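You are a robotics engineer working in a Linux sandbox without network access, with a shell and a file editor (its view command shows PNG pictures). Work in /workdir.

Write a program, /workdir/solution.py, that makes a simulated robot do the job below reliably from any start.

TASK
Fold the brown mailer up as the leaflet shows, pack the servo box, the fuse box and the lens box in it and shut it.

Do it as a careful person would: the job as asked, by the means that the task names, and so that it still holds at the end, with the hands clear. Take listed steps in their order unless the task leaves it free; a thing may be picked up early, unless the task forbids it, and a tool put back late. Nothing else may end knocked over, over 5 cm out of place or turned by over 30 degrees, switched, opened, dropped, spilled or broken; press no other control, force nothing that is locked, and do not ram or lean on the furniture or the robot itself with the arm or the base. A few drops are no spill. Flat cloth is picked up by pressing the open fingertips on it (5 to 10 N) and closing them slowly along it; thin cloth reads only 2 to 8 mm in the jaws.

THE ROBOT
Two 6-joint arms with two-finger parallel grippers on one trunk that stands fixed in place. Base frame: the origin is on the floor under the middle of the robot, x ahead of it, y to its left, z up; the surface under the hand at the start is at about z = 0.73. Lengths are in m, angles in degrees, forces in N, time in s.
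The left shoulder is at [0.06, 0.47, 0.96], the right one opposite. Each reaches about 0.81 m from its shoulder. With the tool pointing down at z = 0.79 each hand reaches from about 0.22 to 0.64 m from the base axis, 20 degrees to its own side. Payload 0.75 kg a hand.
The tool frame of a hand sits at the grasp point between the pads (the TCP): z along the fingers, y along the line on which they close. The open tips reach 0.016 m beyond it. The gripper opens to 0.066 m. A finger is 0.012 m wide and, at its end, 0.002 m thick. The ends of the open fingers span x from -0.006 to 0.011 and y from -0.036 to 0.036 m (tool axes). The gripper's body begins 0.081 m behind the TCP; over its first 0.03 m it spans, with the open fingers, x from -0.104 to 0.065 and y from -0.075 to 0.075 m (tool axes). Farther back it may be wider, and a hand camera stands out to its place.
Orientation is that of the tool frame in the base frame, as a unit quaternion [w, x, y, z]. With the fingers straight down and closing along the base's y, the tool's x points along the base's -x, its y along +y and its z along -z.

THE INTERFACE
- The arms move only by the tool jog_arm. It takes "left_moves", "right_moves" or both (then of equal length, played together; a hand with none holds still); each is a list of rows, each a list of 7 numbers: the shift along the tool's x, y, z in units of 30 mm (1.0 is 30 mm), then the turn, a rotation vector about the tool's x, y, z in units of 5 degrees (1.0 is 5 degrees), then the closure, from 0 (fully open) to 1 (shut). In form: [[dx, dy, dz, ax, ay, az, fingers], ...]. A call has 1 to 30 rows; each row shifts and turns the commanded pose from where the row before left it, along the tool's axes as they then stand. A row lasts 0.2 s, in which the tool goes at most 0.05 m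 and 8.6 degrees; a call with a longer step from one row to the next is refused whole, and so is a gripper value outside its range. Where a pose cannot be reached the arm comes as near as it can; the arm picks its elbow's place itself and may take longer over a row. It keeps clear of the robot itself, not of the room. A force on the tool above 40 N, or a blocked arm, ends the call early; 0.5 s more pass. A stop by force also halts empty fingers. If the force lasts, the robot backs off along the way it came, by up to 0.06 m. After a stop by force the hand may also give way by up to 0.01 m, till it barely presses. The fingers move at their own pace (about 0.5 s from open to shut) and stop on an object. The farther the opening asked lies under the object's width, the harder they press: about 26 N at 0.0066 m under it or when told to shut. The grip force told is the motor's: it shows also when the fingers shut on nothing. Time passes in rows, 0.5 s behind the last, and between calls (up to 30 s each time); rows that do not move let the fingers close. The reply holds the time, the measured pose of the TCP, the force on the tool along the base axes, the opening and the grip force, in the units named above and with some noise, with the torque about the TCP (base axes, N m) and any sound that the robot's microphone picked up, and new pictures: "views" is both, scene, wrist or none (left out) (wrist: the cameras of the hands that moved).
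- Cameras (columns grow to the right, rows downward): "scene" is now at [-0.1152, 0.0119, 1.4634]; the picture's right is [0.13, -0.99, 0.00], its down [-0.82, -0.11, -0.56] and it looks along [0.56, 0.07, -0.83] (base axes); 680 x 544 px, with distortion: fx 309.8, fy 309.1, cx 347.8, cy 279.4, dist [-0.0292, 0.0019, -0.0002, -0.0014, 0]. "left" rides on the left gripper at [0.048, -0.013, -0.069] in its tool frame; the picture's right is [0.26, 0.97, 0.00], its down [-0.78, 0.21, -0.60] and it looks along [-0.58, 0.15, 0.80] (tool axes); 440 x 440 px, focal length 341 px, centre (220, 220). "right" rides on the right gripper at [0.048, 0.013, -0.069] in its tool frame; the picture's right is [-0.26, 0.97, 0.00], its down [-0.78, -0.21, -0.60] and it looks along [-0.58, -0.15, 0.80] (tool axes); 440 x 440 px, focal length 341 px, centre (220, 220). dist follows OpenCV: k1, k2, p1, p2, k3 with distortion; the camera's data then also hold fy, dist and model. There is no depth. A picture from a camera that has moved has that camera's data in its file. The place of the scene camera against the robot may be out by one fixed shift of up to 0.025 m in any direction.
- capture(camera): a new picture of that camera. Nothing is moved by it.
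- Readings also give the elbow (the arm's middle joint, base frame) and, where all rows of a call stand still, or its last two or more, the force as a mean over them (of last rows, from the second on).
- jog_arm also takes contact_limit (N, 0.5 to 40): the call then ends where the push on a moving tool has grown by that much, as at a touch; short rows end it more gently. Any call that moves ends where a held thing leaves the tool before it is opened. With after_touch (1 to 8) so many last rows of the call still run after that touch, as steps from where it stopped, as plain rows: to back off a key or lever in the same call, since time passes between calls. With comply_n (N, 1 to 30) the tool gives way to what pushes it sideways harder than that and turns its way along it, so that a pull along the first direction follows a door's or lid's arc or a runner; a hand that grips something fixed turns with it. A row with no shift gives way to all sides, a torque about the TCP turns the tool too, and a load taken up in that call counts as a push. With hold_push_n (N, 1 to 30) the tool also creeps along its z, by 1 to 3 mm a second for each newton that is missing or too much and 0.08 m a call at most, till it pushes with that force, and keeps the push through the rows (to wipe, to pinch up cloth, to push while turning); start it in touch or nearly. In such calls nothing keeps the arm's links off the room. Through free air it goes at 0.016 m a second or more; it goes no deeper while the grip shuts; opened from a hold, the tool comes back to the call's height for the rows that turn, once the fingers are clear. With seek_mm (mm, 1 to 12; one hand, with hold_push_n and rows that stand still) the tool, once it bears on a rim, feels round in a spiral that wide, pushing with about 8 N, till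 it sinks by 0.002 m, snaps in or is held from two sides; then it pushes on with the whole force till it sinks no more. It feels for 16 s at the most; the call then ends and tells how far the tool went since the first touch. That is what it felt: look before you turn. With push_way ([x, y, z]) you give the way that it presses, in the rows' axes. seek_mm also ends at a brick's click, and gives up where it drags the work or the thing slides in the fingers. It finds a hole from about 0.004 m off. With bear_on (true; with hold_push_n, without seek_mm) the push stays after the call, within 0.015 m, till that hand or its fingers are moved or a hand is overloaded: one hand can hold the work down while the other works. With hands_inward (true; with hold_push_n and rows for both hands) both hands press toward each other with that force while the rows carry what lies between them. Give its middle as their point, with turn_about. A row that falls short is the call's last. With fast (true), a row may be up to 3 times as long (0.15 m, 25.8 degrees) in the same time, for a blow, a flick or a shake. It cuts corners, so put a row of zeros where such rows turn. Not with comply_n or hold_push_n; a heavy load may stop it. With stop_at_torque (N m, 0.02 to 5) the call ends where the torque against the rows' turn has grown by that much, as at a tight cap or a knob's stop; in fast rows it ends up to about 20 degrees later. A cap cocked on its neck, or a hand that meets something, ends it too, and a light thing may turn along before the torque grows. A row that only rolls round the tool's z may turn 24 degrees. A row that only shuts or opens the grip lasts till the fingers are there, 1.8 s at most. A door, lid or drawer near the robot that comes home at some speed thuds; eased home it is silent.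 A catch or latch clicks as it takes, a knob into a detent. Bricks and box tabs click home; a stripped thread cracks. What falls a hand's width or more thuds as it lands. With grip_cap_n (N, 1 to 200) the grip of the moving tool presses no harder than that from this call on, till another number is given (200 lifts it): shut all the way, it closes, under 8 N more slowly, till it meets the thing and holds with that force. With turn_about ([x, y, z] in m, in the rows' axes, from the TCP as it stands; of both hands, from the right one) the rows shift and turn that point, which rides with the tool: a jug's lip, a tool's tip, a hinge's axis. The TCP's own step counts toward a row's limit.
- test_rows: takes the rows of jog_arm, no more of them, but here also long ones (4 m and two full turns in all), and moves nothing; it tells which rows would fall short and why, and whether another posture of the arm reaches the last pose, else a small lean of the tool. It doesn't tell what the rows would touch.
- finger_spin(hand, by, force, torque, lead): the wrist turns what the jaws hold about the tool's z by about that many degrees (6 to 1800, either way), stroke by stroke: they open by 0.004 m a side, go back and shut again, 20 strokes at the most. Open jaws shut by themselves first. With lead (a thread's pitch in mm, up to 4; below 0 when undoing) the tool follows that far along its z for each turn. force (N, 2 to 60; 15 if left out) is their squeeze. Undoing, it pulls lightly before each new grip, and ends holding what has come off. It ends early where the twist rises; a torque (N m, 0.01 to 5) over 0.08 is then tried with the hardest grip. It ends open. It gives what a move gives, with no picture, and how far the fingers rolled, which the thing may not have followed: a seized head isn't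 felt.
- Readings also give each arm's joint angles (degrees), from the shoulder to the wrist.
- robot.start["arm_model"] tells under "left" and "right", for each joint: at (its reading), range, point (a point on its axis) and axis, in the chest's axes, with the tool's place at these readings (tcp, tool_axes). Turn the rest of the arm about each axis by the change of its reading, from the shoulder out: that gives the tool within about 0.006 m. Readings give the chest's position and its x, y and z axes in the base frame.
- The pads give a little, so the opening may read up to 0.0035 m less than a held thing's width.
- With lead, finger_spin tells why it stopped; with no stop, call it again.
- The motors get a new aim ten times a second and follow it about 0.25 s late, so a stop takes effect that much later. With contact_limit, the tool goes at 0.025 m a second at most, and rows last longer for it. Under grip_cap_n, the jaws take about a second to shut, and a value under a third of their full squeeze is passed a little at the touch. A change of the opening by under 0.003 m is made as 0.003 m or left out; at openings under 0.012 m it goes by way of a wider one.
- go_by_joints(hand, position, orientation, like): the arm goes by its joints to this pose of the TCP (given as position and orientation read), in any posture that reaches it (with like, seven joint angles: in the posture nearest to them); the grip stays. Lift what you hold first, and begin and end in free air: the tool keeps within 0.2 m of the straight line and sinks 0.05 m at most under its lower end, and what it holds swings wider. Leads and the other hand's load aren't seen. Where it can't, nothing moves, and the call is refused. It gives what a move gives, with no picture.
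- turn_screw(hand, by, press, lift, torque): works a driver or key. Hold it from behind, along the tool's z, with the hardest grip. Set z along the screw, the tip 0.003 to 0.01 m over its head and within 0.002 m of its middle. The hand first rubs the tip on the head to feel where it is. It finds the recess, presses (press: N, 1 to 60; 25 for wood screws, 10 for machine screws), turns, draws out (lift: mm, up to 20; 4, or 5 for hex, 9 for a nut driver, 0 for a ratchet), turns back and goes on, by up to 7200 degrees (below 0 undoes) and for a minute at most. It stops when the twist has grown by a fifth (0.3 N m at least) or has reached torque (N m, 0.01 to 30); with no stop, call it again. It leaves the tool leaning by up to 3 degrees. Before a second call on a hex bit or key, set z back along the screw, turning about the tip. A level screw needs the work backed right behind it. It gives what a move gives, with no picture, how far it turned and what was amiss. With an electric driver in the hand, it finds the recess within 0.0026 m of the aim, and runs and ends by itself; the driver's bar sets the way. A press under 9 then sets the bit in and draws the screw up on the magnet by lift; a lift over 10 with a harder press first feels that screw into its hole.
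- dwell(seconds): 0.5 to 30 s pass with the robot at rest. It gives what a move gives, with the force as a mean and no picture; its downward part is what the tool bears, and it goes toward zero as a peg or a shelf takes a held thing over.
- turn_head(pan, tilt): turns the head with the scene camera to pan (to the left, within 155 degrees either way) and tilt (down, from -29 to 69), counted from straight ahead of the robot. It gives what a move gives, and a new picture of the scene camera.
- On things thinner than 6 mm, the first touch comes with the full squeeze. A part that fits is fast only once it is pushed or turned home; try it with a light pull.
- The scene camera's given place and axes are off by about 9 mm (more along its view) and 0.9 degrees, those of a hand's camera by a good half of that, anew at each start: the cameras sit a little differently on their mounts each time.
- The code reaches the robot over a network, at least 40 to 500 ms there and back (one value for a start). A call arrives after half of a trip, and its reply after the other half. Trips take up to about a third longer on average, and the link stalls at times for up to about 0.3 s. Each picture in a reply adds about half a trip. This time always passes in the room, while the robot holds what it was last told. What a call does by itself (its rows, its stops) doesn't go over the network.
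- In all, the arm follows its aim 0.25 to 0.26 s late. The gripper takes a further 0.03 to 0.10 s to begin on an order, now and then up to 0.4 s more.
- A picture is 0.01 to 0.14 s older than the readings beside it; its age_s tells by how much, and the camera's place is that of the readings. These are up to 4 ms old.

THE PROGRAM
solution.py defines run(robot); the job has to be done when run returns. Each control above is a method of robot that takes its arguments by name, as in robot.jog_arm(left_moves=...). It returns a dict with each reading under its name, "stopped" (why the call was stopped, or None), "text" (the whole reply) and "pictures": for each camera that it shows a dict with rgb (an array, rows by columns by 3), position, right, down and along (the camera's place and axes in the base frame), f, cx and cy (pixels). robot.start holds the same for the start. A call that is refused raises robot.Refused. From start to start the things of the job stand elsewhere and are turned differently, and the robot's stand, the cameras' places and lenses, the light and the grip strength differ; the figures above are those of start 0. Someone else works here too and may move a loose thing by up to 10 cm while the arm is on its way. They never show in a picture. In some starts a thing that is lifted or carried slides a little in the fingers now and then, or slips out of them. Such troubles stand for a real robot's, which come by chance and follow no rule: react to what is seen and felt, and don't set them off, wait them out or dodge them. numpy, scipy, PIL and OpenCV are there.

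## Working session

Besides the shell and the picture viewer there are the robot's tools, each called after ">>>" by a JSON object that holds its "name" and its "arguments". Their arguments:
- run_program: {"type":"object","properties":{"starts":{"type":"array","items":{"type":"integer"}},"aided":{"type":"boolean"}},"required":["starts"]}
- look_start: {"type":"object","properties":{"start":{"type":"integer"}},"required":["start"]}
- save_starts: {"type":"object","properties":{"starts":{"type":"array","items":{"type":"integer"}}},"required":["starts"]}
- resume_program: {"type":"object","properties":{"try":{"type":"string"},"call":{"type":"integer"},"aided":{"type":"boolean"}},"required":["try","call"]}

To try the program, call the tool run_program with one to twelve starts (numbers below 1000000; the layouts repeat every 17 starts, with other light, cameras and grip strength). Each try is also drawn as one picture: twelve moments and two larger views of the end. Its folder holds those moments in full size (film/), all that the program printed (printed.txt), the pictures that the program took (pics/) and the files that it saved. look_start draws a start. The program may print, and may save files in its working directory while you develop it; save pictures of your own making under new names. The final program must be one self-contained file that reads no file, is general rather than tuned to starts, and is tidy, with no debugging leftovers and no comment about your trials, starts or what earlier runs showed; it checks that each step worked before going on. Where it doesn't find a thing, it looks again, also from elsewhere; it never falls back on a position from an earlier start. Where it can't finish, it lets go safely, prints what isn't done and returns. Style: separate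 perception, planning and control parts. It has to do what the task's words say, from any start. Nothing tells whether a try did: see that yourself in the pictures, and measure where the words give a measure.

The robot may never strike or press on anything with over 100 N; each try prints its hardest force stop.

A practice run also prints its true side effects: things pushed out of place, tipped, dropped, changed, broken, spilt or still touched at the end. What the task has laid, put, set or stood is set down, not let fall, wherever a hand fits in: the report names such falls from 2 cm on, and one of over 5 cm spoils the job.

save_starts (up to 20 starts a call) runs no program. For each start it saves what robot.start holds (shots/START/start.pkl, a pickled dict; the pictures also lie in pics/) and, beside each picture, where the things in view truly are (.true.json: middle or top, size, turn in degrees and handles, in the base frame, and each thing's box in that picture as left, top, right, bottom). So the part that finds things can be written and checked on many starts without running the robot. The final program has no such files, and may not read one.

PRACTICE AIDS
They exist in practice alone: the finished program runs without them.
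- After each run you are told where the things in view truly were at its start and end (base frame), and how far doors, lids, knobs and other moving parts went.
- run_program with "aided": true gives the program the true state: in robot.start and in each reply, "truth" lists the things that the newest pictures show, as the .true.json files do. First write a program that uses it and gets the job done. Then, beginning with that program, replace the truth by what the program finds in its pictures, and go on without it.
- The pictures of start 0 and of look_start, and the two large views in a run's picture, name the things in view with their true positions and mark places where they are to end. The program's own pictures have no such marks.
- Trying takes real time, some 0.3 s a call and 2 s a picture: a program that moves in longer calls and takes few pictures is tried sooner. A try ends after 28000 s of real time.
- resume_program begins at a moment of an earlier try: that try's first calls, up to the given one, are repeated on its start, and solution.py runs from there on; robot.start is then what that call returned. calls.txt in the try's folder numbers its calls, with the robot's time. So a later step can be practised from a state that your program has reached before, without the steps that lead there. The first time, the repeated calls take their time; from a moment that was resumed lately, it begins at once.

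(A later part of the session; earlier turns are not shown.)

```bash
cd /workdir; cat src/k_control.py src/m_plan.py
```

```text
# ----------------------------------------------------------------------------
# Control
# ----------------------------------------------------------------------------

Pose = namedtuple("Pose", "position axes grip")
SAG_PER_METRE = np.radians([0, 2.65, 1.3, 5.5, 5.5, 0])
UNLOADED_PLAY = np.radians([0.3, 0.22, 0.29, 0.22, 0.13, 0.34])
JOINT_STIFFNESS = vec(55, 265, 227, 37, 37, 10)


def at_tip(point, axes, grip=1.0, finger=0):
    """The pose that puts a fingertip at a point; finger is +1 or -1 along the tool's y, 0 for between."""
    return Pose(point - axes @ (TIP + Y * finger * FULL_OPENING / 2 * (1 - grip)), axes, grip)


def shifted(pose, by):
    return pose._replace(position=pose.position + by)


def blend(a, b, share):
    swing = from_rotvec(share * to_rotvec(a.axes.T @ b.axes))
    return Pose(a.position + share * (b.position - a.position), a.axes @ swing, b.grip)


def steps_between(a, b, step, step_angle):
    angle = np.degrees(np.linalg.norm(to_rotvec(a.axes.T @ b.axes)))
    return max(1, int(np.ceil(max(np.linalg.norm(b.position - a.position) / step, angle / step_angle) - 1e-6)))


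def subdivide(paths, step, step_angle):
    """The paths of one or two hands, cut together into short steps; their first poses are left out."""
    length = max(len(path) for path in paths.values())
    paths = {hand: path + path[-1:] * (length - len(path)) for hand, path in paths.items()}
    fine = {hand: [] for hand in paths}
    for k in range(1, length):
        count = max(steps_between(path[k - 1], path[k], step, step_angle) for path in paths.values())
        for hand, path in paths.items():
            fine[hand] += [blend(path[k - 1], path[k], (i + 1) / count) for i in range(count)]
    return fine


def jog_row(a, b):
    shift = a.axes.T @ (b.position - a.position) / 0.03
    swing = np.degrees(to_rotvec(a.axes.T @ b.axes)) / 5
    return [float(value) for value in (*shift, *swing, b.grip)]


class Arm:
    """What an arm was last told: the true pose wanted, and the command that makes up for its errors.

    `push` is the force that the hand is to exert at `pusher`, a point in the tool's frame.
    """

    def __init__(self, hand, goal, command, joints):
        self.hand, self.goal, self.command, self.joints = hand, goal, command, joints
        self.slack, self.push, self.pusher = np.zeros(6), np.zeros(3), TIP
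        self.carrying = False

    def command_for(self, pose, zeros):
        true = inverse_kinematics(self.hand, pose.position, pose.axes, self.joints + zeros)
        if true is None:
            raise Failure(f"the {self.hand} arm cannot reach {np.round(pose.position, 3)}")
        tool, axes, pivots, directions = chain(self.hand, true)
        sag = SAG_PER_METRE * (directions * np.cross(tool - 0.12 * axes[:, 2] - pivots, -Z)).sum(1)
        torques = (directions * np.cross(tool + axes @ self.pusher - pivots, self.push)).sum(1)
        joints = true - zeros + torques / JOINT_STIFFNESS
        play = UNLOADED_PLAY + 0.42 * np.abs(sag)
        self.slack = np.clip(self.slack + 6 * (joints - self.joints), -play, play)
        self.joints, self.goal = joints, pose
        return Pose(*chain(self.hand, joints + self.slack - sag)[:2], pose.grip)


class Rig:
    """Moves the hands in true coordinates, with the calibration held in the belief."""

    def __init__(self, robot):
        self.robot, self.reply, self.belief, self.arms = robot, robot.start, Belief(), {}
        for hand in SIDE:
            self.resync(hand, 0.0)

    def call(self, name, **arguments):
        reply = getattr(self.robot, name)(**arguments)
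        self.reply = {**self.reply, "pictures": {}, **reply}
        return self.reply

    def resync(self, hand, grip, command=None):
        """Takes the arm's command to be its measured pose, as it is after a stop."""
        command = command or Pose(*read_pose(self.reply, hand), grip)
        self.arms[hand] = Arm(hand, self.pose(hand, grip), command, read_joints(self.reply, hand))

    def pose(self, hand, grip=None):
        tool = self.belief.arm(hand, read_joints(self.reply, hand))[:2]
        return Pose(*tool, self.arms[hand].goal.grip if grip is None else grip)

    def goal(self, hand):
        return self.arms[hand].goal

    def opening(self, hand):
        return self.reply[hand + "_gripper_width"]

    def tip(self, hand, finger=0):
        position, axes, _ = self.pose(hand)
        return position + axes @ (TIP + Y * finger * self.opening(hand) / 2)

    def force(self, hand):
        return vec(*self.reply[hand + "_contact_force"])

    def lag(self, hand):
        return self.pose(hand).position - self.goal(hand).position

    def jump(self, hand, pose):
        """Goes by the joints to a pose in free air; the command is then known exactly."""
        x, y, z, w = Rotation.from_matrix(pose.axes).as_quat()
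        self.call("go_by_joints", hand=hand, position=[float(c) for c in pose.position],
                  orientation=[float(c) for c in (w, x, y, z)])
        grip = self.goal(hand).grip
        self.resync(hand, grip, pose._replace(grip=grip))

    def move(self, paths, step=0.03, step_angle=6.5, hold=0, **options):
        """Moves one or both hands along straight lines through poses."""
        wanted = subdivide({h: [self.goal(h)] + list(path) for h, path in paths.items()}, step, step_angle)
        commands = {h: [self.arms[h].command_for(p, self.belief.x[ZEROS[h]]) for p in path]
                    for h, path in wanted.items()}
        commands = {h: path + path[-1:] * hold for h, path in commands.items()}
        while any(commands.values()):
            commands = subdivide({h: [self.arms[h].command] + path for h, path in commands.items()}, 0.048, 8.4)
            played = self.play({h: path[:30] for h, path in commands.items()}, options)
            commands = {h: path[played:] for h, path in commands.items()}

    def play(self, commands, options):
        """Sends one call's worth of commands and tells how many of them were carried out."""
        rows = {h + "_moves": [jog_row(a, b) for a, b in zip([self.arms[h].command] + path, path)]
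                for h, path in commands.items()}
        reply = self.call("jog_arm", **rows, **options)
        stop = reply["stopped"] or ("out of reach" if "out of reach" in reply["text"] else "")
        if not stop:
            for hand, path in commands.items():
                self.arms[hand].command = path[-1]
            return len(path)
        row = re.search(r"stopped in row (\d+)", reply["text"])
        played = int(row.group(1)) - 1 if row else 0
        if "left the tool" in stop and not any(self.arms[hand].carrying for hand in commands):
            for hand, path in commands.items():
                self.arms[hand].command = Pose(*read_pose(reply, hand), path[played].grip)
            return played
        for hand, path in commands.items():
            self.resync(hand, path[played if row else -1].grip)
        raise Failure(f"a move was cut short ({stop})")

    def swing(self, hand, pose):
        """The poses on the way to a pose when all joints turn evenly."""
        start, end = (upright_joints(hand, p.position, p.axes) for p in (self.goal(hand), pose))
        if start is None or end is None:
            raise Failure(f"the {hand} arm cannot reach {np.round(pose.position, 3)}")
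        shares = np.linspace(0, 1, 2 + int(np.degrees(np.abs(end - start).max()) / 6))[1:]
        return [Pose(*chain(hand, start + share * (end - start))[:2], pose.grip) for share in shares]

    def go(self, hand, *poses, **options):
        return self.move({hand: poses}, **options)

    def shift(self, hand, by, **options):
        return self.go(hand, shifted(self.goal(hand), by), **options)

    def grip(self, hand, grip, hold=2, **options):
        return self.go(hand, self.goal(hand)._replace(grip=grip), hold=hold, **options)

    def press(self, hands, force, finger=0):
        """Makes hands push down with a force at their fingertips; 0 lets go."""
        for hand in hands:
            self.arms[hand].pusher = TIP + Y * finger * self.opening(hand) / 2
        start = {hand: self.arms[hand].push for hand in hands}
        for share in (0.4, 1.0) if force else (1.0,):
            for hand in hands:
                self.arms[hand].push = start[hand] + share * (-Z * force - start[hand])
            self.move({hand: [self.goal(hand)] for hand in hands})

    def view(self, camera):
        return View(camera, self.call("capture", camera=camera))


# ----------------------------------------------------------------------------
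# Planning
# ----------------------------------------------------------------------------

def attitude(hand, lean, pitch=0, spin=0):
    """Tool axes in the mailer's frame, from fingers down and closing along v.

    The hand leans toward its own side and pitches toward the lid; a spin of 90 degrees
    turns its camera toward its own side.
    """
    s = SIDE[hand]
    return rot(Y, pitch) @ rot(X, -s * lean) @ rot(Z, -s * spin) @ DOWN


def finger_cloud(pose, finger=0):
    plus, minus = both_fingers(FINGER_POINTS, FULL_OPENING * (1 - pose.grip))
    return pose.position + {1: plus, -1: minus, 0: np.vstack([plus, minus])}[finger] @ pose.axes.T


def body_cloud(pose):
    return pose.position + BODY_POINTS @ pose.axes.T


def distance_map(outline):
    """Distance (m) from an outline on a millimetre grid, with the grid's corner."""
    corner = outline[:, :2].min(0) - 40 * MM
    cells = (outline[:, 1::-1] - corner[::-1]) / MM
    outside = np.ones(tuple(np.ceil(cells.max(0)[::-1]).astype(int) + 41), np.uint8)
    cv2.fillPoly(outside, [np.round(cells).astype(np.int32)], 0)
    return cv2.distanceTransform(outside, cv2.DIST_L2, 5) * MM, corner


PANEL_DISTANCE = {name: distance_map(panel.outline) for name, panel in PANELS.items()}


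def beside_panel(name, flat):
    """How far points in flat coordinates lie beside a panel's outline (40 mm at most)."""
    distance, corner = PANEL_DISTANCE[name]
    cells = np.clip(np.round((flat[:, :2] - corner) / MM).astype(int), 0, np.array(distance.shape) - 1)
    return distance[cells[:, 0], cells[:, 1]]


def panel_gap(frames, name, points):
    flat = (points - frames[name][1]) @ frames[name][0]
    return np.hypot(beside_panel(name, flat), flat[:, 2] - CARD / 2).min() - CARD / 2


def pushing_pose(belief, hinge, angle, spot, axes, grip=1.0, finger=0, panel=None, folds=None):
    """The pose whose fingers hold a hinge at an angle by bearing on a panel's outer face.

    The fingertip is near `spot` (flat u, v in mm); where the finger's flank would meet the panel first,
    the hand stands back by that much.
    """
    panel = panel or hinge
    rotation, shift = belief.frames({**(folds or {}), hinge: angle})[panel]
    pose = at_tip(rotation @ vec(*spot, 0) * MM + shift, axes, grip, finger)
    flat = (finger_cloud(pose, finger) - shift) @ rotation
    intrusion = flat[beside_panel(panel, flat) < 1.5 * MM, 2].max(initial=0)
    return pose._replace(position=pose.position - intrusion * rotation[:, 2])
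```

```bash
cd /workdir; cat dev/x0.py
```

```text
def look_pose(hand, target, distance, axes, grip=0.0):
    s = SIDE[hand]
    return Pose(target - axes @ (vec(0.048, -s * 0.013, -0.069) + distance * vec(-0.58, s * 0.15, 0.80)), axes, grip)
def home(hand): return Pose(vec(0.33, SIDE[hand] * 0.30, 0.96), DOWN, 0.0)
def calibrate(rig):
    for h in SIDE: rig.jump(h, home(h))
    v = rig.view('scene'); b = rig.belief
    p, s = match_blank(b, v, np.radians(np.arange(-180, 180, 3)))
    b.reset(POSE, p, (0.05, 0.05, 0.3)); b, n = fit_blank(b, v)
    t = cheat(rig); H = np.eye(55)[:3]; K = b.cov @ H.T @ np.linalg.inv(H @ b.cov @ H.T + np.diag([0.0004, 0.0004, 0.004]) ** 2)
    b.x += K @ (t - b.x[:3]); b.cov = b.cov - K @ H @ b.cov; rig.belief = b
    for h, s in SIDE.items():
        for lean, pitch, spin, aim, dist in ((15, 20, 0, (120, 30), 0.3), (35, 0, -20, (130, 60), 0.2), (5, 0, 40, (40, 70), 0.26), (0, 0, 90, (60, 40), 0.3), (5, -15, 150, (30, 100), 0.24), (0, -20, 100, (140, 90), 0.18)):
            rig.go(h, look_pose(h, rig.belief.point(aim[0], s * aim[1], 0), dist, attitude(h, lean, pitch, spin)), hold=1)
            v = rig.view(h); b = rig.belief
            p, sc = match_blank(b, v, b.x[2] + np.radians(np.arange(-12, 13, 3)))
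            b2, n = fit_blank(b, v, p if b.spread(ZEROS[h]).max() > 0.015 else None)
            if n > 60: rig.belief = b2
        rig.go(h, home(h))
def T(t): Dev.tag = t
def look(rig): rig.view('scene'); sync(rig)
def ready(rig, hand, axes, grip):
    return Pose(rig.belief.point(-10, SIDE[hand] * 230, 190), axes, grip)
def above(pose, back=0.06): return shifted(pose, -back * pose.axes[:, 2] + Z * 0.02)
def approach(rig, hand, pose, back=0.06, direct=False):
    pose = shifted(pose, Z * max(0, TABLE + 0.004 - finger_cloud(pose)[:, 2].min()))
    rig.go(hand, *([] if direct else rig.swing(hand, ready(rig, hand, pose.axes, pose.grip))), above(pose, back), pose)
def retire(rig, hand, back=0.06, far=True):
    rig.arms[hand].push = np.zeros(3); pose = rig.goal(hand)
    rig.go(hand, shifted(pose, Z * 0.008), above(pose, back), *([ready(rig, hand, pose.axes, pose.grip)] if far else []))
def anchor(rig, hand, u, v, lean, pitch, spin, force=12):
    b = rig.belief; T('anchor'); Dev.finger[hand] = 0
    approach(rig, hand, at_tip(b.point(u, SIDE[hand] * v, 12), b.axes @ attitude(hand, lean, pitch, spin)))
    rig.shift(hand, -Z * 8 * MM, step=0.004); rig.press([hand], force); sync(rig)
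def slide(rig, ends):
    rig.move({h: [p] for h, p in ends.items()}, step=0.008)
    for _ in range(2):
        rig.move({h: [shifted(rig.goal(h), (ends[h].position - rig.pose(h).position) * (1, 1, 0))] for h in ends}, step=0.004)
def drag(rig, x, y, yaw=0):
    b = rig.belief; T('drag')
    for h, s in SIDE.items(): approach(rig, h, at_tip(b.point(86, s * 70, 12), attitude(h, 30, 5, 0)))
    rig.move({h: [shifted(rig.goal(h), -Z * 8 * MM)] for h in SIDE}, step=0.004); rig.press(list(SIDE), 4)
    start = b.x[:3].copy(); end = vec(x, y, np.radians(yaw)); ends = {}
    for h, s in SIDE.items():
        at = lambda p: vec(*p[:2], 0) + turn(Z, p[2]) @ vec(86, s * 70, 0) * MM
        ends[h] = shifted(rig.goal(h), at(end) - at(start))
    slide(rig, ends)
    for h in SIDE: rig.arms[h].push = np.zeros(3)
    rig.move({h: [shifted(rig.pose(h), Z * 0.01), above(rig.goal(h)), ready(rig, h, rig.goal(h).axes, 1.0)] for h in SIDE})
    look(rig)
def swung(pose, pivot, axis, angle):
    R = rot(axis, angle); return Pose(pivot + R @ (pose.position - pivot), R @ pose.axes, pose.grip)
def hinge_axes(out, flip, roll, tilt):
    y = out * flip
    return rot(np.cross(out, Z), roll) @ rot(y, tilt) @ np.array([np.cross(y, -Z), y, -Z]).T
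def nip(rig, hand, panel, spot, flip, tilt, rolls, force=15, cap=6, gap=4, direct=False, stay=False, cap2=6):
    b = rig.belief; out = b.axes @ PANELS[panel].outward; arm = rig.arms[hand]
    Dev.finger[hand] = -flip; T('nip')
    inner = b.point(*spot, 3.3 + 5.75 * abs(np.sin(np.radians(tilt)))) - (66 - gap) * MM * out
    def pose(roll, width=FULL_OPENING, grip=None):
        p = at_tip(inner + Z * 2.5 * MM * np.sin(np.radians(roll)), hinge_axes(out, flip, roll, tilt), 1 - width / FULL_OPENING, -flip)
        return p if grip is None else p._replace(grip=grip)
    approach(rig, hand, shifted(pose(-2.7), Z * 8 * MM), direct=direct)
    rig.go(hand, shifted(pose(-2.7), -rig.lag(hand) * (1, 1, 0)), step=0.004)
    for k, roll in enumerate(rolls):
        rig.press([hand], force, -flip); T('shut')
        if k == 0: rig.go(hand, pose(-2.7, (66 - gap - 3) * MM), hold=1, grip_cap_n=200)
        rig.grip(hand, 1.0, hold=3, grip_cap_n=cap)
        for to in (4, roll / 2, roll, roll - 22):
            w = rig.opening(hand); arm.pusher = TIP - Y * flip * w / 2
            if to == roll - 22: arm.push = arm.push * 0.7
            T(f'roll{to:.0f}'); rig.go(hand, pose(to, w, 1.0), step_angle=3.5, grip_cap_n=cap if to == roll - 22 else cap2)
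        arm.push = -Z * 4
        T('open'); rig.go(hand, pose(to), *([pose(-2.7)] if k + 1 < len(rolls) or stay else []), step_angle=4, grip_cap_n=200)
def path(rig, hand, poses, tags=None, **kw):
    for k, p in enumerate(poses):
        if tags: T(tags[k])
        rig.go(hand, *p, **kw)
def wide_anchor(rig, hand, force=20, lean=32):
    b = rig.belief; s = SIDE[hand]; T('wide'); Dev.finger[hand] = 0
    approach(rig, hand, at_tip(b.point(0, s * 153, 14), b.axes @ attitude(hand, lean, 0, -90), 0.0))
    rig.shift(hand, -Z * 8 * MM, step=0.004); rig.press([hand], force); sync(rig)
def raise_back(rig, top=102):
    b = rig.belief; T('under'); Dev.finger['right'] = -1
    axes = b.axes @ attitude('right', 52, 0, 0); along = axes[:, 2]
    approach(rig, 'right', at_tip(b.point(184, -145, 4.5), axes, 0.0, -1))
    def hold(a, grip):
        y = np.cross(along, b.axes @ rot(-Y, a) @ X); y *= -1 / np.linalg.norm(y)
        w = np.degrees(np.arctan(np.tan(np.radians(36)) * np.cos(np.radians(a))))
        return at_tip(b.point(184, -110, 1.5, 'right wing', {'back': a, 'right wing': w}), np.array([np.cross(y, along), y, along]).T, grip, -1)
    rig.go('right', at_tip(b.point(184, -112, 4.5), axes, 0.0, -1), hold(0, 0.0), step=0.006)
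    T('pinch'); rig.go('right', *[hold(0, g) for g in np.linspace(0.1, 0.9, 9)])
    rig.go('right', hold(0, 1.0), hold=3, grip_cap_n=14)
    for angles in (np.linspace(8, top, 12), np.linspace(top - 10, top - 42, 4)):
        T(f'back{angles[-1]:.0f}'); rig.go('right', *[hold(a, 1.0) for a in angles], step=0.012)
    T('off'); rig.grip('right', 0.6, grip_cap_n=200); rig.shift('right', -0.05 * along); look(rig)
def push(rig, hand, hinge, top, spot, att, panel=None, gap=0.012, direct=False, stay=False, folds=None, moment=0.0, grip=1.0, finger=0, wait=0):
    """att: function angle -> (lean, pitch, spin)"""
    b = rig.belief; rest = b.fold(hinge); Dev.finger[hand] = finger; T('push'); arm = rig.arms[hand]
    def pose(a): return pushing_pose(b, hinge, a, spot, b.axes @ attitude(hand, *att(a)), grip, finger, panel, folds)
    def normal(a): return b.frames({**(folds or {}), hinge: a})[panel or hinge][0][:, 2]
    radius = abs((vec(*spot, 0) * MM - PANELS[hinge].hinge) @ PANELS[hinge].outward)
    approach(rig, hand, shifted(pose(rest), -gap * normal(rest)), direct=direct)
    angles = np.linspace(rest, top, 2 + int((top - rest) / 7))
    for part in (angles[:len(angles) // 2], angles[len(angles) // 2:]):
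        arm.push = normal(part[-1]) * moment / radius
        T(f'push{part[-1]:.0f}'); rig.go(hand, *[pose(a) for a in part], step=0.012 * min(1, radius / 0.1))
    for k in range(int(np.ceil(wait / 30))): rig.call('dwell', seconds=wait / np.ceil(wait / 30))
    arm.push = np.zeros(3); end = max(rest, 0.55 * top - 15)
    T('back'); rig.go(hand, *[pose(a) for a in np.linspace(top, end, 6)], shifted(pose(end), -gap * normal(end)), step=0.015)
    if not stay: retire(rig, hand)
    look(rig)
def tow(rig, hand, x, y, yaw=0):
    b = rig.belief; T('tow'); rig.press([hand], 9); start = rig.pose(hand)
    R = rot(Z, yaw) @ b.axes.T; way = vec(x, y, TABLE) - b.origin; goal = rig.goal(hand)
    end = Pose(vec(x, y, TABLE) + R @ (start.position - b.origin), R @ goal.axes, goal.grip); end.position[2] = goal.position[2]
    rig.arms[hand].push = rig.arms[hand].push + 2.7 * way / np.linalg.norm(way)
    slide(rig, {hand: end})
    rig.arms[hand].push = -Z * 9; rig.go(hand, end); rig.press([hand], 20); look(rig)
def curl(rig, hand, v, tilt):
    b = rig.belief; a0 = b.fold('front'); arm = rig.arms[hand]; inward = b.axes @ X
    axes = hinge_axes(-inward, 1, 0, tilt); lift = Z * 5.75 * MM * abs(np.sin(np.radians(tilt)))
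    Dev.finger[hand] = 1; h0 = 59 * np.sin(np.radians(a0)) - 4
    def pose(a, back=0):
        h = np.interp(a, (55, 90), (h0, 21)); grip = np.interp(a, (a0, 80), (0, 0.67))
        if a < 84: point = b.point(-115.7, v, 0, 'front', {'front': a}) - Z * h * MM + inward * 0.1 * h * MM
        else: point = b.point(-115.7 + h, v, 0, 'front', {'front': a})
        return shifted(at_tip(point, axes, grip, 1), lift - back * MM * inward)
    T('touch'); arm.push = np.zeros(3); rig.go(hand, pose(a0, 4), grip_cap_n=200)
    arm.pusher = TIP + Y * 0.02; arm.push = 3 * inward; rig.go(hand, pose(a0), hold=1)
    for part in ((a0 + 5, a0 + 10, a0 + 15), (50, 57, 64), (72, 80, 90), (97, 104, 111), (118, 125, 132, 139)):
        arm.push = 4 * inward if part[-1] <= 90 else b.frames({'front': part[-1]})['front'][0][:, 2] * 0.2 / 0.04
        T(f'over{part[-1]:.0f}'); rig.go(hand, *[pose(a) for a in part], step=0.005)
    rig.call('dwell', seconds=10); arm.push = np.zeros(3)
    T('off'); rig.go(hand, *[pose(a) for a in (125, 110, 95, 80)], pose(80, 10), step=0.008)
def ears(rig, hand, top=150):
    s = SIDE[hand]
    push(rig, hand, hand + ' back ear', top, (82, s * 125), lambda a: vec(43, -10, 75) + vec(9, -4, -13) * min(1, a / 138), moment=0.07, wait=10)
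    push(rig, hand, hand + ' front ear', top, (-90, s * 125), lambda a: (35, 5, 70), moment=0.07, wait=10)
def wall_pose(b, hand, t, i0):
    s = SIDE[hand]
    keys = np.array([(0, i0, 44, 0, 90, 0, 0), (45, 48, 30, -8, 125, 0, 0), (80, 70, 12, -20, 172, 0, 4), (90, 80, 6, -24, 180, 55, 8), (90, 100, 3, -24, 180, 58, 8), (90, 135, 0, -24, 180, 46, 8), (90, 160, 0, -24, 180, 28, 8)], float)
    al, be, lean, pitch, spin, w, u = [np.interp(t, range(len(keys)), c) for c in keys.T]
    top = np.interp(be, (i0, 120, 160), (0, 15, 45)); f = {hand + ' outer': al, hand + ' top': top}
    return pushing_pose(b, hand + ' inner', be - top, (u, s * 196), b.axes @ attitude(hand, lean, pitch, spin), 1 - w / 66, s, folds=f), {**f, hand + ' inner': be - top}
def side_wall(rig, hand, upright=None, stop=6):
    b = rig.belief; s = SIDE[hand]; i0 = b.fold(hand + ' inner'); Dev.finger[hand] = s; arm = rig.arms[hand]
    pose = lambda t: wall_pose(b, hand, t, i0)[0]
    first = pose(0); first = shifted(first, Z * max(0, TABLE + 0.004 - finger_cloud(first)[:, 2].min()))
    T('wall'); approach(rig, hand, shifted(first, b.axes @ Y * s * 0.025))
    for t in np.arange(0.5, stop + 0.01, 0.5):
        T(f'wall{t}'); rig.go(hand, *[pose(x) for x in (t - 0.375, t - 0.25, t - 0.125, t)], step=0.008)
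        if t == 3 and upright: T('upright'); upright()
def ear_hold_pose(b, hand, share, lean=55, spin=90, over=10, skew=0):
    s = SIDE[hand]; axes = b.axes @ attitude(hand, lean, 0, spin) @ rot(vec(0.956, 0, 0.292), -s * skew)
    folds = {w: b.fold(w) + share * (92 - b.fold(w)) for w in ('front', 'back')}
    f, k = (b.point(sign * 103.3, s * 133, 1.5, f'{hand} {w} ear', folds) for sign, w in ((-1, 'front'), (1, 'back')))
    width = min(FULL_OPENING, abs((k - f) @ axes[:, 1]) - 14 * MM)
    flank = TIP + vec(np.sign(spin) * (5.75 + 0.3 * over), 0, -over) * MM
    return Pose((f + k) / 2 - axes @ flank, axes, 1 - width / FULL_OPENING), flank
def hold_ears(rig, hand, force=12):
    b = rig.belief.copy(); T('ears'); Dev.finger[hand] = 0; arm = rig.arms[hand]
    first, arm.pusher = ear_hold_pose(b, hand, 0)
    approach(rig, hand, shifted(first, Z * 0.012)); rig.go(hand, shifted(first, -rig.lag(hand) * (1, 1, 0)), step=0.004)
    arm.push = -Z * 6; rig.go(hand, first, hold=1)
    rig.go(hand, *[ear_hold_pose(b, hand, x)[0] for x in np.arange(0.1, 0.61, 0.1)], step=0.002)
    arm.push = -Z * force; rig.go(hand, rig.goal(hand), hold=1); look(rig)
    return [ear_hold_pose(b, hand, x)[0] for x in np.arange(0.7, 1.01, 0.1)]
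def true_box(name):
    t = Dev.truth[name + ' box']; return vec(*t['centre'][:2], TABLE), t['yaw']
def pick(rig, hand, name, across, tilt, spin_near):
    c, yaw = true_box(name); s = SIDE[hand]; T('pick'); Dev.finger[hand] = 0
    yaw = yaw + (90 if across == 'long' else 0)
    yaw = -s * spin_near + wrap(yaw + s * spin_near, 180)
    axes = rot(Z, yaw) @ DOWN @ rot(Y, tilt)
    pose = at_tip(c + Z * 0.007, axes, 0.0)
    rig.go(hand, *rig.swing(hand, shifted(pose, Z * 0.10)), shifted(pose, Z * 0.03)); rig.go(hand, shifted(pose, -rig.lag(hand) * (1, 1, 0)), step=0.01)
    rig.grip(hand, 1.0, hold=3, grip_cap_n=15); rig.shift(hand, Z * 0.03, step=0.015)
def put(rig, hand, pose, high, width):
    T('put'); rig.go(hand, shifted(rig.goal(hand), Z * (TABLE + high - rig.tip(hand)[2])))
    top = shifted(pose, Z * (TABLE + high - (pose.position + pose.axes @ TIP)[2])); rig.go(hand, *rig.swing(hand, top))
    rig.go(hand, pose, step=0.012); rig.grip(hand, 1 - (width + 8) / 66, grip_cap_n=200); rig.go(hand, top._replace(grip=rig.goal(hand).grip))
def nip_top(rig, hand, roll=42, force=15):
    b = rig.belief; s = SIDE[hand]; out = b.axes @ Y * s; arm = rig.arms[hand]; flip = s
    Dev.finger[hand] = -flip; T('nip')
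    inner = b.point(0, s * 152.5, 3.3)
    def pose(roll, width=FULL_OPENING, grip=None):
        p = at_tip(inner + Z * 2.5 * MM * np.sin(np.radians(roll)), hinge_axes(out, flip, roll, 0), 1 - width / FULL_OPENING, -flip)
        return p if grip is None else p._replace(grip=grip)
    approach(rig, hand, shifted(pose(-2.7), Z * 8 * MM))
    for attempt in range(5):
        T('land'); rig.go(hand, shifted(pose(-2.7), -rig.lag(hand) * (1, 1, 0)), step=0.004)
        rig.press([hand], force, -flip); T('shut')
        rig.grip(hand, 1.0, hold=3, grip_cap_n=6); w = rig.opening(hand)
        if w > 62.6 * MM: break
        arm.push = -Z * 4; T('again'); rig.grip(hand, 0.0, grip_cap_n=200)
        here = rig.tip(hand, -flip); inner = inner + out * ((here - inner) @ out + (2 * MM if w < 52 * MM else w - 63.8 * MM))
        arm.push = np.zeros(3); rig.go(hand, shifted(rig.goal(hand), Z * 8 * MM), shifted(pose(-2.7), Z * 8 * MM), step=0.006)
    for to in (4, roll / 2, roll, roll - 22):
        w = rig.opening(hand); arm.pusher = TIP - Y * flip * w / 2
        if to == roll - 22: arm.push = arm.push * 0.7
        T(f'roll{to:.0f}'); rig.go(hand, pose(to, w, 1.0), step_angle=3.5, grip_cap_n=6)
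    arm.push = -Z * 4
    T('open'); rig.go(hand, pose(to), step_angle=4, grip_cap_n=200)
```

```bash
cd /workdir; cat dev/x3.py dev/x5.py dev/x6.py dev/x7.py
```

```text
WALL_KEYS = np.array([  # outer, top, inner, reach, lean, pitch, spin, width, u, force
    (0, 0, 22, 42, 44, 0, 90, 34, -12, 0), (0, 5, 36, 27, 44, 0, 90, 34, -12, 0), (45, 10, 36, 40, 34, -8, 125, 34, -4, 1.5), (88, 8, 32, 40, 16, -22, 175, 34, 6, 1.5),
    (68, 2, 26, 10, 18, -22, 175, 34, 6, 0), (90, 10, 30, 10, 14, -24, 180, 34, 8, 3),
    (91, 40, 36, 10, 8, -24, 180, 34, 8, 8), (91, 68, 38, 10, 3, -24, 180, 34, 8, 7), (91, 88, 40, 11, 0, -24, 180, 34, 8, 5),
    (90, 85, 62, 27, 0, -24, 180, 34, 8, 3), (90, 80, 85, 42, 0, -24, 180, 28, 8, 2)], float)
def wall_at(b, hand, t):
    s = SIDE[hand]
    al, top, inner, d, lean, pitch, spin, w, u, force = [np.interp(t, range(len(WALL_KEYS)), c) for c in WALL_KEYS.T]
    f = {hand + ' outer': al, hand + ' top': top, hand + ' inner': inner}
    pose = pushing_pose(b, hand + ' inner', inner, (u, s * (159 + d)), b.axes @ attitude(hand, lean, pitch, spin), 1 - w / 66, s, folds=f)
    pose = shifted(pose, Z * max(0, TABLE + 0.004 - finger_cloud(pose)[:, 2].min()))
    return pose, force * b.frames(f)[hand + ' inner'][0][:, 2]
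def wall_steps(rig, hand, ts):
    b = rig.belief; arm = rig.arms[hand]; arm.pusher = TIP + Y * SIDE[hand] * 0.018
    for t in ts:
        T(f'wall{t}'); arm.push = wall_at(b, hand, t)[1]; rig.go(hand, *[wall_at(b, hand, x)[0] for x in (t - 0.375, t - 0.25, t - 0.125, t)], step=0.008, hold=1 if t > 5 else 0)
def main(rig, extra):
    up = [Pose(*p) for p in extra]; h = 'right'; b = rig.belief; arm = rig.arms[h]; Dev.finger[h] = -1
    first = wall_at(b, h, 0)[0]; first = shifted(first, Z * max(0, TABLE + 0.004 - finger_cloud(first)[:, 2].min()))
    T('wall'); approach(rig, h, shifted(first, b.axes @ Y * -0.025))
    wall_steps(rig, h, np.arange(0.5, 5.01, 0.5))
    rig.go('left', *up[:2], step=0.002, hold=2)
    for k in range(3):
        t = true_folds(); f, k_ = t['front'], t['back']
        if abs(f - 88) < 2.2 and abs(k_ - 88) < 2.2: break
        g = rig.goal('left'); dw = 0.86 * (176 - f - k_) * 0.7; pivot = rig.tip('left')
        g = swung(g, pivot, b.axes @ Y, np.clip(-(k_ - f) * 1.2, -4, 4) * (k < 2))
        rig.go('left', shifted(g, -Z * dw * 0.42 * MM)._replace(grip=min(1, g.grip + dw / 66)), step=0.002, step_angle=2, hold=2)
    sync(rig); checkpoint(rig, 'U')
    wall_steps(rig, h, np.arange(5.5, 8.01, 0.5)); rig.call('dwell', seconds=5); checkpoint(rig, 'T')
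    wall_steps(rig, h, np.arange(8.5, 10.01, 0.5)); checkpoint(rig, 'S1'); sync(rig)
    def pinch(z=20): return at_tip(b.point(10, -89.7, z), b.axes @ attitude(h, 0, -24, 180), 1.0)
    arm.push = np.zeros(3); T('pinch'); rig.go(h, pinch()._replace(grip=0.75), hold=2); rig.go(h, pinch(), hold=10); rig.view('right'); checkpoint(rig, 'S2')
    T('open'); rig.grip(h, 0.6); rig.shift(h, -rig.goal(h).axes[:, 2] * 0.07); rig.call('dwell', seconds=4); rig.view('right')
def exact(): print('     ', {short(n): a for n, a in true_folds(True).items()})
WALL_KEYS = np.array([  # outer, top, inner, reach, lean, pitch, spin, width, u, force
    (0, 0, 20, 52, 44, 0, 90, 40, 20, 0), (0, 3, 38, 49, 44, 0, 90, 40, 20, 1), (0, 3, 38, 27, 44, 0, 90, 40, 20, 1),
    (16, 9, 38, 26, 44, 0, 90, 40, 20, 2), (45, 10, 38, 30, 34, -8, 125, 37, 12, 2), (90, 8, 34, 35, 16, -22, 175, 34, 6, 2),
    (68, 2, 26, 9, 18, -22, 175, 34, 6, 0), (90, 10, 30, 9, 14, -24, 180, 34, 8, 3),
    (91, 40, 36, 9, 8, -24, 180, 34, 8, 8), (91, 68, 38, 9, 3, -24, 180, 34, 8, 7), (91, 88, 40, 10, 0, -24, 180, 34, 8, 5),
    (90, 85, 62, 27, 0, -24, 180, 34, 8, 3), (90, 80, 85, 42, 0, -24, 180, 28, 8, 2)], float)
def wall_at(b, hand, t):
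    s = SIDE[hand]
    al, top, inner, d, lean, pitch, spin, w, u, force = [np.interp(t, range(len(WALL_KEYS)), c) for c in WALL_KEYS.T]
    f = {hand + ' outer': al, hand + ' top': top, hand + ' inner': inner}
    pose = pushing_pose(b, hand + ' inner', inner, (u, s * (159 + d)), b.axes @ attitude(hand, lean, pitch, spin), 1 - w / 66, s, folds=f)
    pose = shifted(pose, Z * max(0, TABLE + 0.003 - finger_cloud(pose)[:, 2].min()))
    return pose, force * b.frames(f)[hand + ' inner'][0][:, 2]
def wall_steps(rig, hand, ts):
    b = rig.belief; arm = rig.arms[hand]; arm.pusher = TIP + Y * SIDE[hand] * 0.018; Dev.finger[hand] = SIDE[hand]
    for t in ts:
        T(f'wall{t}'); arm.push = wall_at(b, hand, t)[1]; rig.go(hand, *[wall_at(b, hand, x)[0] for x in (t - 0.375, t - 0.25, t - 0.125, t)], step=0.008, hold=1 if t > 7 else 0)
def pinch_pose(b, h, z=20, grip=1.0): return at_tip(b.point(10, SIDE[h] * 89.7, z), b.axes @ attitude(h, 0, -24, 180), grip)
def lock(rig, h):
    b = rig.belief; arm = rig.arms[h]; sync(rig); Dev.finger[h] = 0
    arm.push = np.zeros(3); arm.pusher = TIP; T('pinch'); rig.go(h, pinch_pose(b, h, grip=0.75), hold=2); rig.go(h, pinch_pose(b, h), hold=6, grip_cap_n=200)
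    for f in (14, 28):
        T(f'press{f}'); arm.push = -Z * f; rig.go(h, rig.goal(h), hold=3)
    arm.push = np.zeros(3); rig.go(h, rig.goal(h))
    T('open'); rig.grip(h, 0.7); rig.shift(h, -rig.goal(h).axes[:, 2] * 0.06); sync(rig)
    def top(z, u=0): return at_tip(b.point(u, SIDE[h] * 87.5, z), b.axes @ attitude(h, 0, -24, 180), 1.0)
    rig.go(h, top(76), hold=2); rig.go(h, shifted(top(64), -rig.lag(h) * (1, 1, 0)), step=0.004)
    T('seat'); rig.press([h], 30); rig.call('dwell', seconds=2); rig.press([h], 0); rig.shift(h, Z * 0.012)
def clamp(rig, h):
    b = rig.belief; T('clamp'); sync(rig)
    rig.go(h, pinch_pose(b, h, 75, 0.6), hold=1); rig.go(h, shifted(pinch_pose(b, h, 35, 0.6), -rig.lag(h) * (1, 1, 0))); rig.grip(h, 1.0, hold=4); rig.press([h], 8)
def main(rig, extra):
    lock(rig, 'right'); clamp(rig, 'right'); checkpoint(rig, 'R')
    h = 'left'; T('off'); rig.arms[h].push = np.zeros(3); rig.shift(h, Z * 0.012 + rig.belief.axes @ Y * 0.01, step=0.004); retire(rig, h); look(rig); b = rig.belief
    Dev.finger[h] = 1; first = wall_at(b, h, 0)[0]; checkpoint(rig, 'R2')
    T('wall'); approach(rig, h, shifted(first, b.axes @ Y * 0.02)); rig.go(h, first, step=0.008)
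    wall_steps(rig, h, np.arange(0.5, 10.01, 0.5)); rig.call('dwell', seconds=5)
    wall_steps(rig, h, np.arange(10.5, 12.01, 0.5)); checkpoint(rig, 'L1'); lock(rig, h); checkpoint(rig, 'L2')
WALL_KEYS = np.array([  # outer, top, inner, reach, lean, pitch, spin, width, u, force
    (0, 0, 20, 52, 44, 0, 90, 40, 20, 0), (0, 3, 36, 49, 44, 0, 90, 40, 20, 1), (0, 3, 36, 24, 44, 0, 90, 40, 20, 1),
    (16, 8, 36, 23, 48, 0, 90, 40, 20, 2), (45, 8, 40, 27, 34, -8, 125, 37, 12, 2), (90, 8, 42, 32, 16, -22, 175, 34, 8, 2),
    (68, 2, 30, 6, 18, -22, 175, 34, 8, 0), (90, 6, 34, 6, 14, -24, 180, 34, 8, 3),
    (91, 40, 40, 6, 8, -24, 180, 34, 8, 9), (91, 68, 40, 7, 3, -24, 180, 34, 8, 7), (91, 88, 42, 9, 0, -24, 180, 34, 8, 4),
    (90, 94, 48, 27, 0, -24, 180, 38, 8, 2), (90, 96, 60, 52, 0, -24, 180, 38, 8, 1)], float)
def lock(rig, h):
    b = rig.belief; arm = rig.arms[h]; Dev.finger[h] = SIDE[h]; s = SIDE[h]
    def pinch(w, grip=None):
        p = at_tip(b.point(8, s * (94.5 - w / 2), 12), b.axes @ attitude(h, 0, -24, 180), 1 - w / 66)
        return p if grip is None else p._replace(grip=grip)
    arm.push = Z * 2; arm.pusher = TIP; T('pinch'); rig.go(h, pinch(28), step=0.003); rig.go(h, pinch(20, 1.0), hold=2); rig.go(h, pinch(9.4, 1.0), step=0.003, hold=3)
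    for f in (14, 28):
        T(f'press{f}'); arm.push = -Z * f; rig.go(h, rig.goal(h), hold=3)
    arm.push = -Z * 8; rig.go(h, rig.goal(h))
    T('open'); rig.grip(h, 0.7); arm.push = np.zeros(3); rig.shift(h, -rig.goal(h).axes[:, 2] * 0.07); sync(rig); Dev.finger[h] = 0
    def top(z, u=0): return at_tip(b.point(u, SIDE[h] * 87.5, z), b.axes @ attitude(h, 0, -24, 180), 1.0)
    rig.go(h, top(76), hold=2); rig.go(h, shifted(top(64), -rig.lag(h) * (1, 1, 0)), step=0.004)
    T('seat'); rig.press([h], 28); rig.call('dwell', seconds=1); rig.press([h], 0); rig.shift(h, Z * 0.012)
def main(rig, extra):
    h = 'left'; b = rig.belief; arm = rig.arms[h]
    Dev.finger[h] = 1; first = wall_at(b, h, 0)[0]
    T('wall'); approach(rig, h, shifted(first, b.axes @ Y * 0.02)); rig.go(h, first, step=0.008)
    wall_steps(rig, h, np.arange(0.5, 12.01, 0.5)); checkpoint(rig, 'L1'); lock(rig, h)
    retire(rig, h); rig.press(['right'], 0); rig.grip('right', 0.6); retire(rig, 'right', 0.07); rig.call('dwell', seconds=5); look(rig); checkpoint(rig, 'L2')
def pack(rig, hand, name, across, u, v, pitch, width):
    b = rig.belief; pick(rig, hand, name, across, -pitch, 150); T('carry')
    pose = at_tip(b.point(u, v, 10), b.axes @ attitude(hand, 0, pitch, 180), 1.0); over = shifted(pose, -pose.axes[:, 2] * 0.085)
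    rig.shift(hand, Z * (TABLE + 0.09 - rig.tip(hand)[2])); rig.go(hand, *rig.swing(hand, over), hold=2)
    fix = -rig.lag(hand) * (1, 1, 0); T('lower'); rig.go(hand, shifted(pose, fix + Z * 0.006), step=0.015); rig.go(hand, shifted(pose, fix), step=0.003, hold=1)
    rig.grip(hand, 1 - (width + 5) / 66, grip_cap_n=200); rig.go(hand, over._replace(grip=rig.goal(hand).grip), step=0.02); rig.view(hand)
    c, yaw = true_box(name); print(name, b.axes.T @ (c - b.origin) * 1000, yaw - np.degrees(b.x[2]))
def hold_down(rig, hand, force=25):
    b = rig.belief; T('hold'); Dev.finger[hand] = 0
    pose = at_tip(b.point(0, SIDE[hand] * 89, 63.5), b.axes @ attitude(hand, 45, 0, 0))
    approach(rig, hand, shifted(pose, Z * 0.01)); rig.go(hand, shifted(pose, -rig.lag(hand) * (1, 1, 0)), step=0.004); rig.press([hand], force); sync(rig)
def bend_tuck(rig, hand, top=105):
    b = rig.belief; s = SIDE[hand]; T('tuck'); Dev.finger[hand] = 0
    def pose(t, grip=1.0): return at_tip(b.point(256, s * 58, 1.5, 'tuck', {'tuck': t}), b.axes @ attitude(hand, 72, -t, -90), grip)
    approach(rig, hand, pose(0, 0.6)); rig.grip(hand, 1.0, hold=4, grip_cap_n=14)
    for part in np.linspace(0, top, 13)[1:].reshape(3, 4): T(f'tuck{part[-1]:.0f}'); rig.go(hand, *[pose(t) for t in part], step_angle=5)
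    rig.call('dwell', seconds=6); rig.go(hand, *[pose(t) for t in np.linspace(top, 68, 5)], step_angle=5)
    rig.grip(hand, 0.7, grip_cap_n=200); rig.shift(hand, -rig.goal(hand).axes[:, 2] * 0.07); look(rig)
def wing(rig, hand):
    push(rig, hand, hand + ' wing', 148, (155, SIDE[hand] * 116), lambda a: (55, -a / 5, 0), moment=0.11, wait=10)
def close(rig, hand):
    b = rig.belief; s = SIDE[hand]; arm = rig.arms[hand]; Dev.finger[hand] = 0; t0 = b.fold('tuck'); l0 = b.fold('lid')
    keys = np.array([(l0, t0, 5), (8, 85, 0), (30, 105, -15), (52, 116, -30), (62, 114, -35), (70, 106, -35)], float)
    def at(x):
        l, t, pitch = [np.interp(x, range(len(keys)), c) for c in keys.T]
        return pushing_pose(b, 'tuck', t, (254, -s * 30), b.axes @ attitude(hand, 15, pitch, 0), folds={'lid': l}), b.frames({'lid': l, 'tuck': t})['tuck'][0][:, 2]
    T('close'); approach(rig, hand, shifted(at(0)[0], -0.01 * at(0)[1])); arm.pusher = TIP
    for x in np.arange(0.5, len(keys) - 0.99, 0.5):
        T(f'close{x}'); arm.push = at(x)[1] * 5; rig.go(hand, at(x - 0.25)[0], at(x)[0], step=0.008)
    arm.push = np.zeros(3); rig.shift(hand, -at(x)[1] * 0.015 + Z * 0.005, step=0.005); rig.shift(hand, Z * 0.06); look(rig)
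    def down(l): return pushing_pose(b, 'lid', l, (205, 0), b.axes @ attitude(hand, 15, -10, 0))
    T('shut'); l0 = b.fold('lid'); rig.go(hand, shifted(down(l0), Z * 0.025), down(l0))
    for l in (80, 86, 91): arm.push = -Z * 3; rig.go(hand, down(l), step=0.005)
    rig.press([hand], 8); rig.call('dwell', seconds=10); retire(rig, hand); look(rig)
def main(rig, extra):
    pack(rig, 'right', 'servo', 'short', 6, -32, -24, 36); rig.go('right', *rig.swing('right', home('right')))
    pack(rig, 'left', 'fuse', 'long', 26, 25, -24, 50); pack(rig, 'left', 'lens', 'long', -19, 25, -5, 44); rig.go('left', *rig.swing('left', home('left'))); look(rig); checkpoint(rig, 'P')
    hold_down(rig, 'left'); bend_tuck(rig, 'right'); checkpoint(rig, 'TU'); wing(rig, 'right'); retire(rig, 'left')
    hold_down(rig, 'right'); wing(rig, 'left'); checkpoint(rig, 'W'); close(rig, 'left'); retire(rig, 'right'); rig.call('dwell', seconds=10); look(rig)
```

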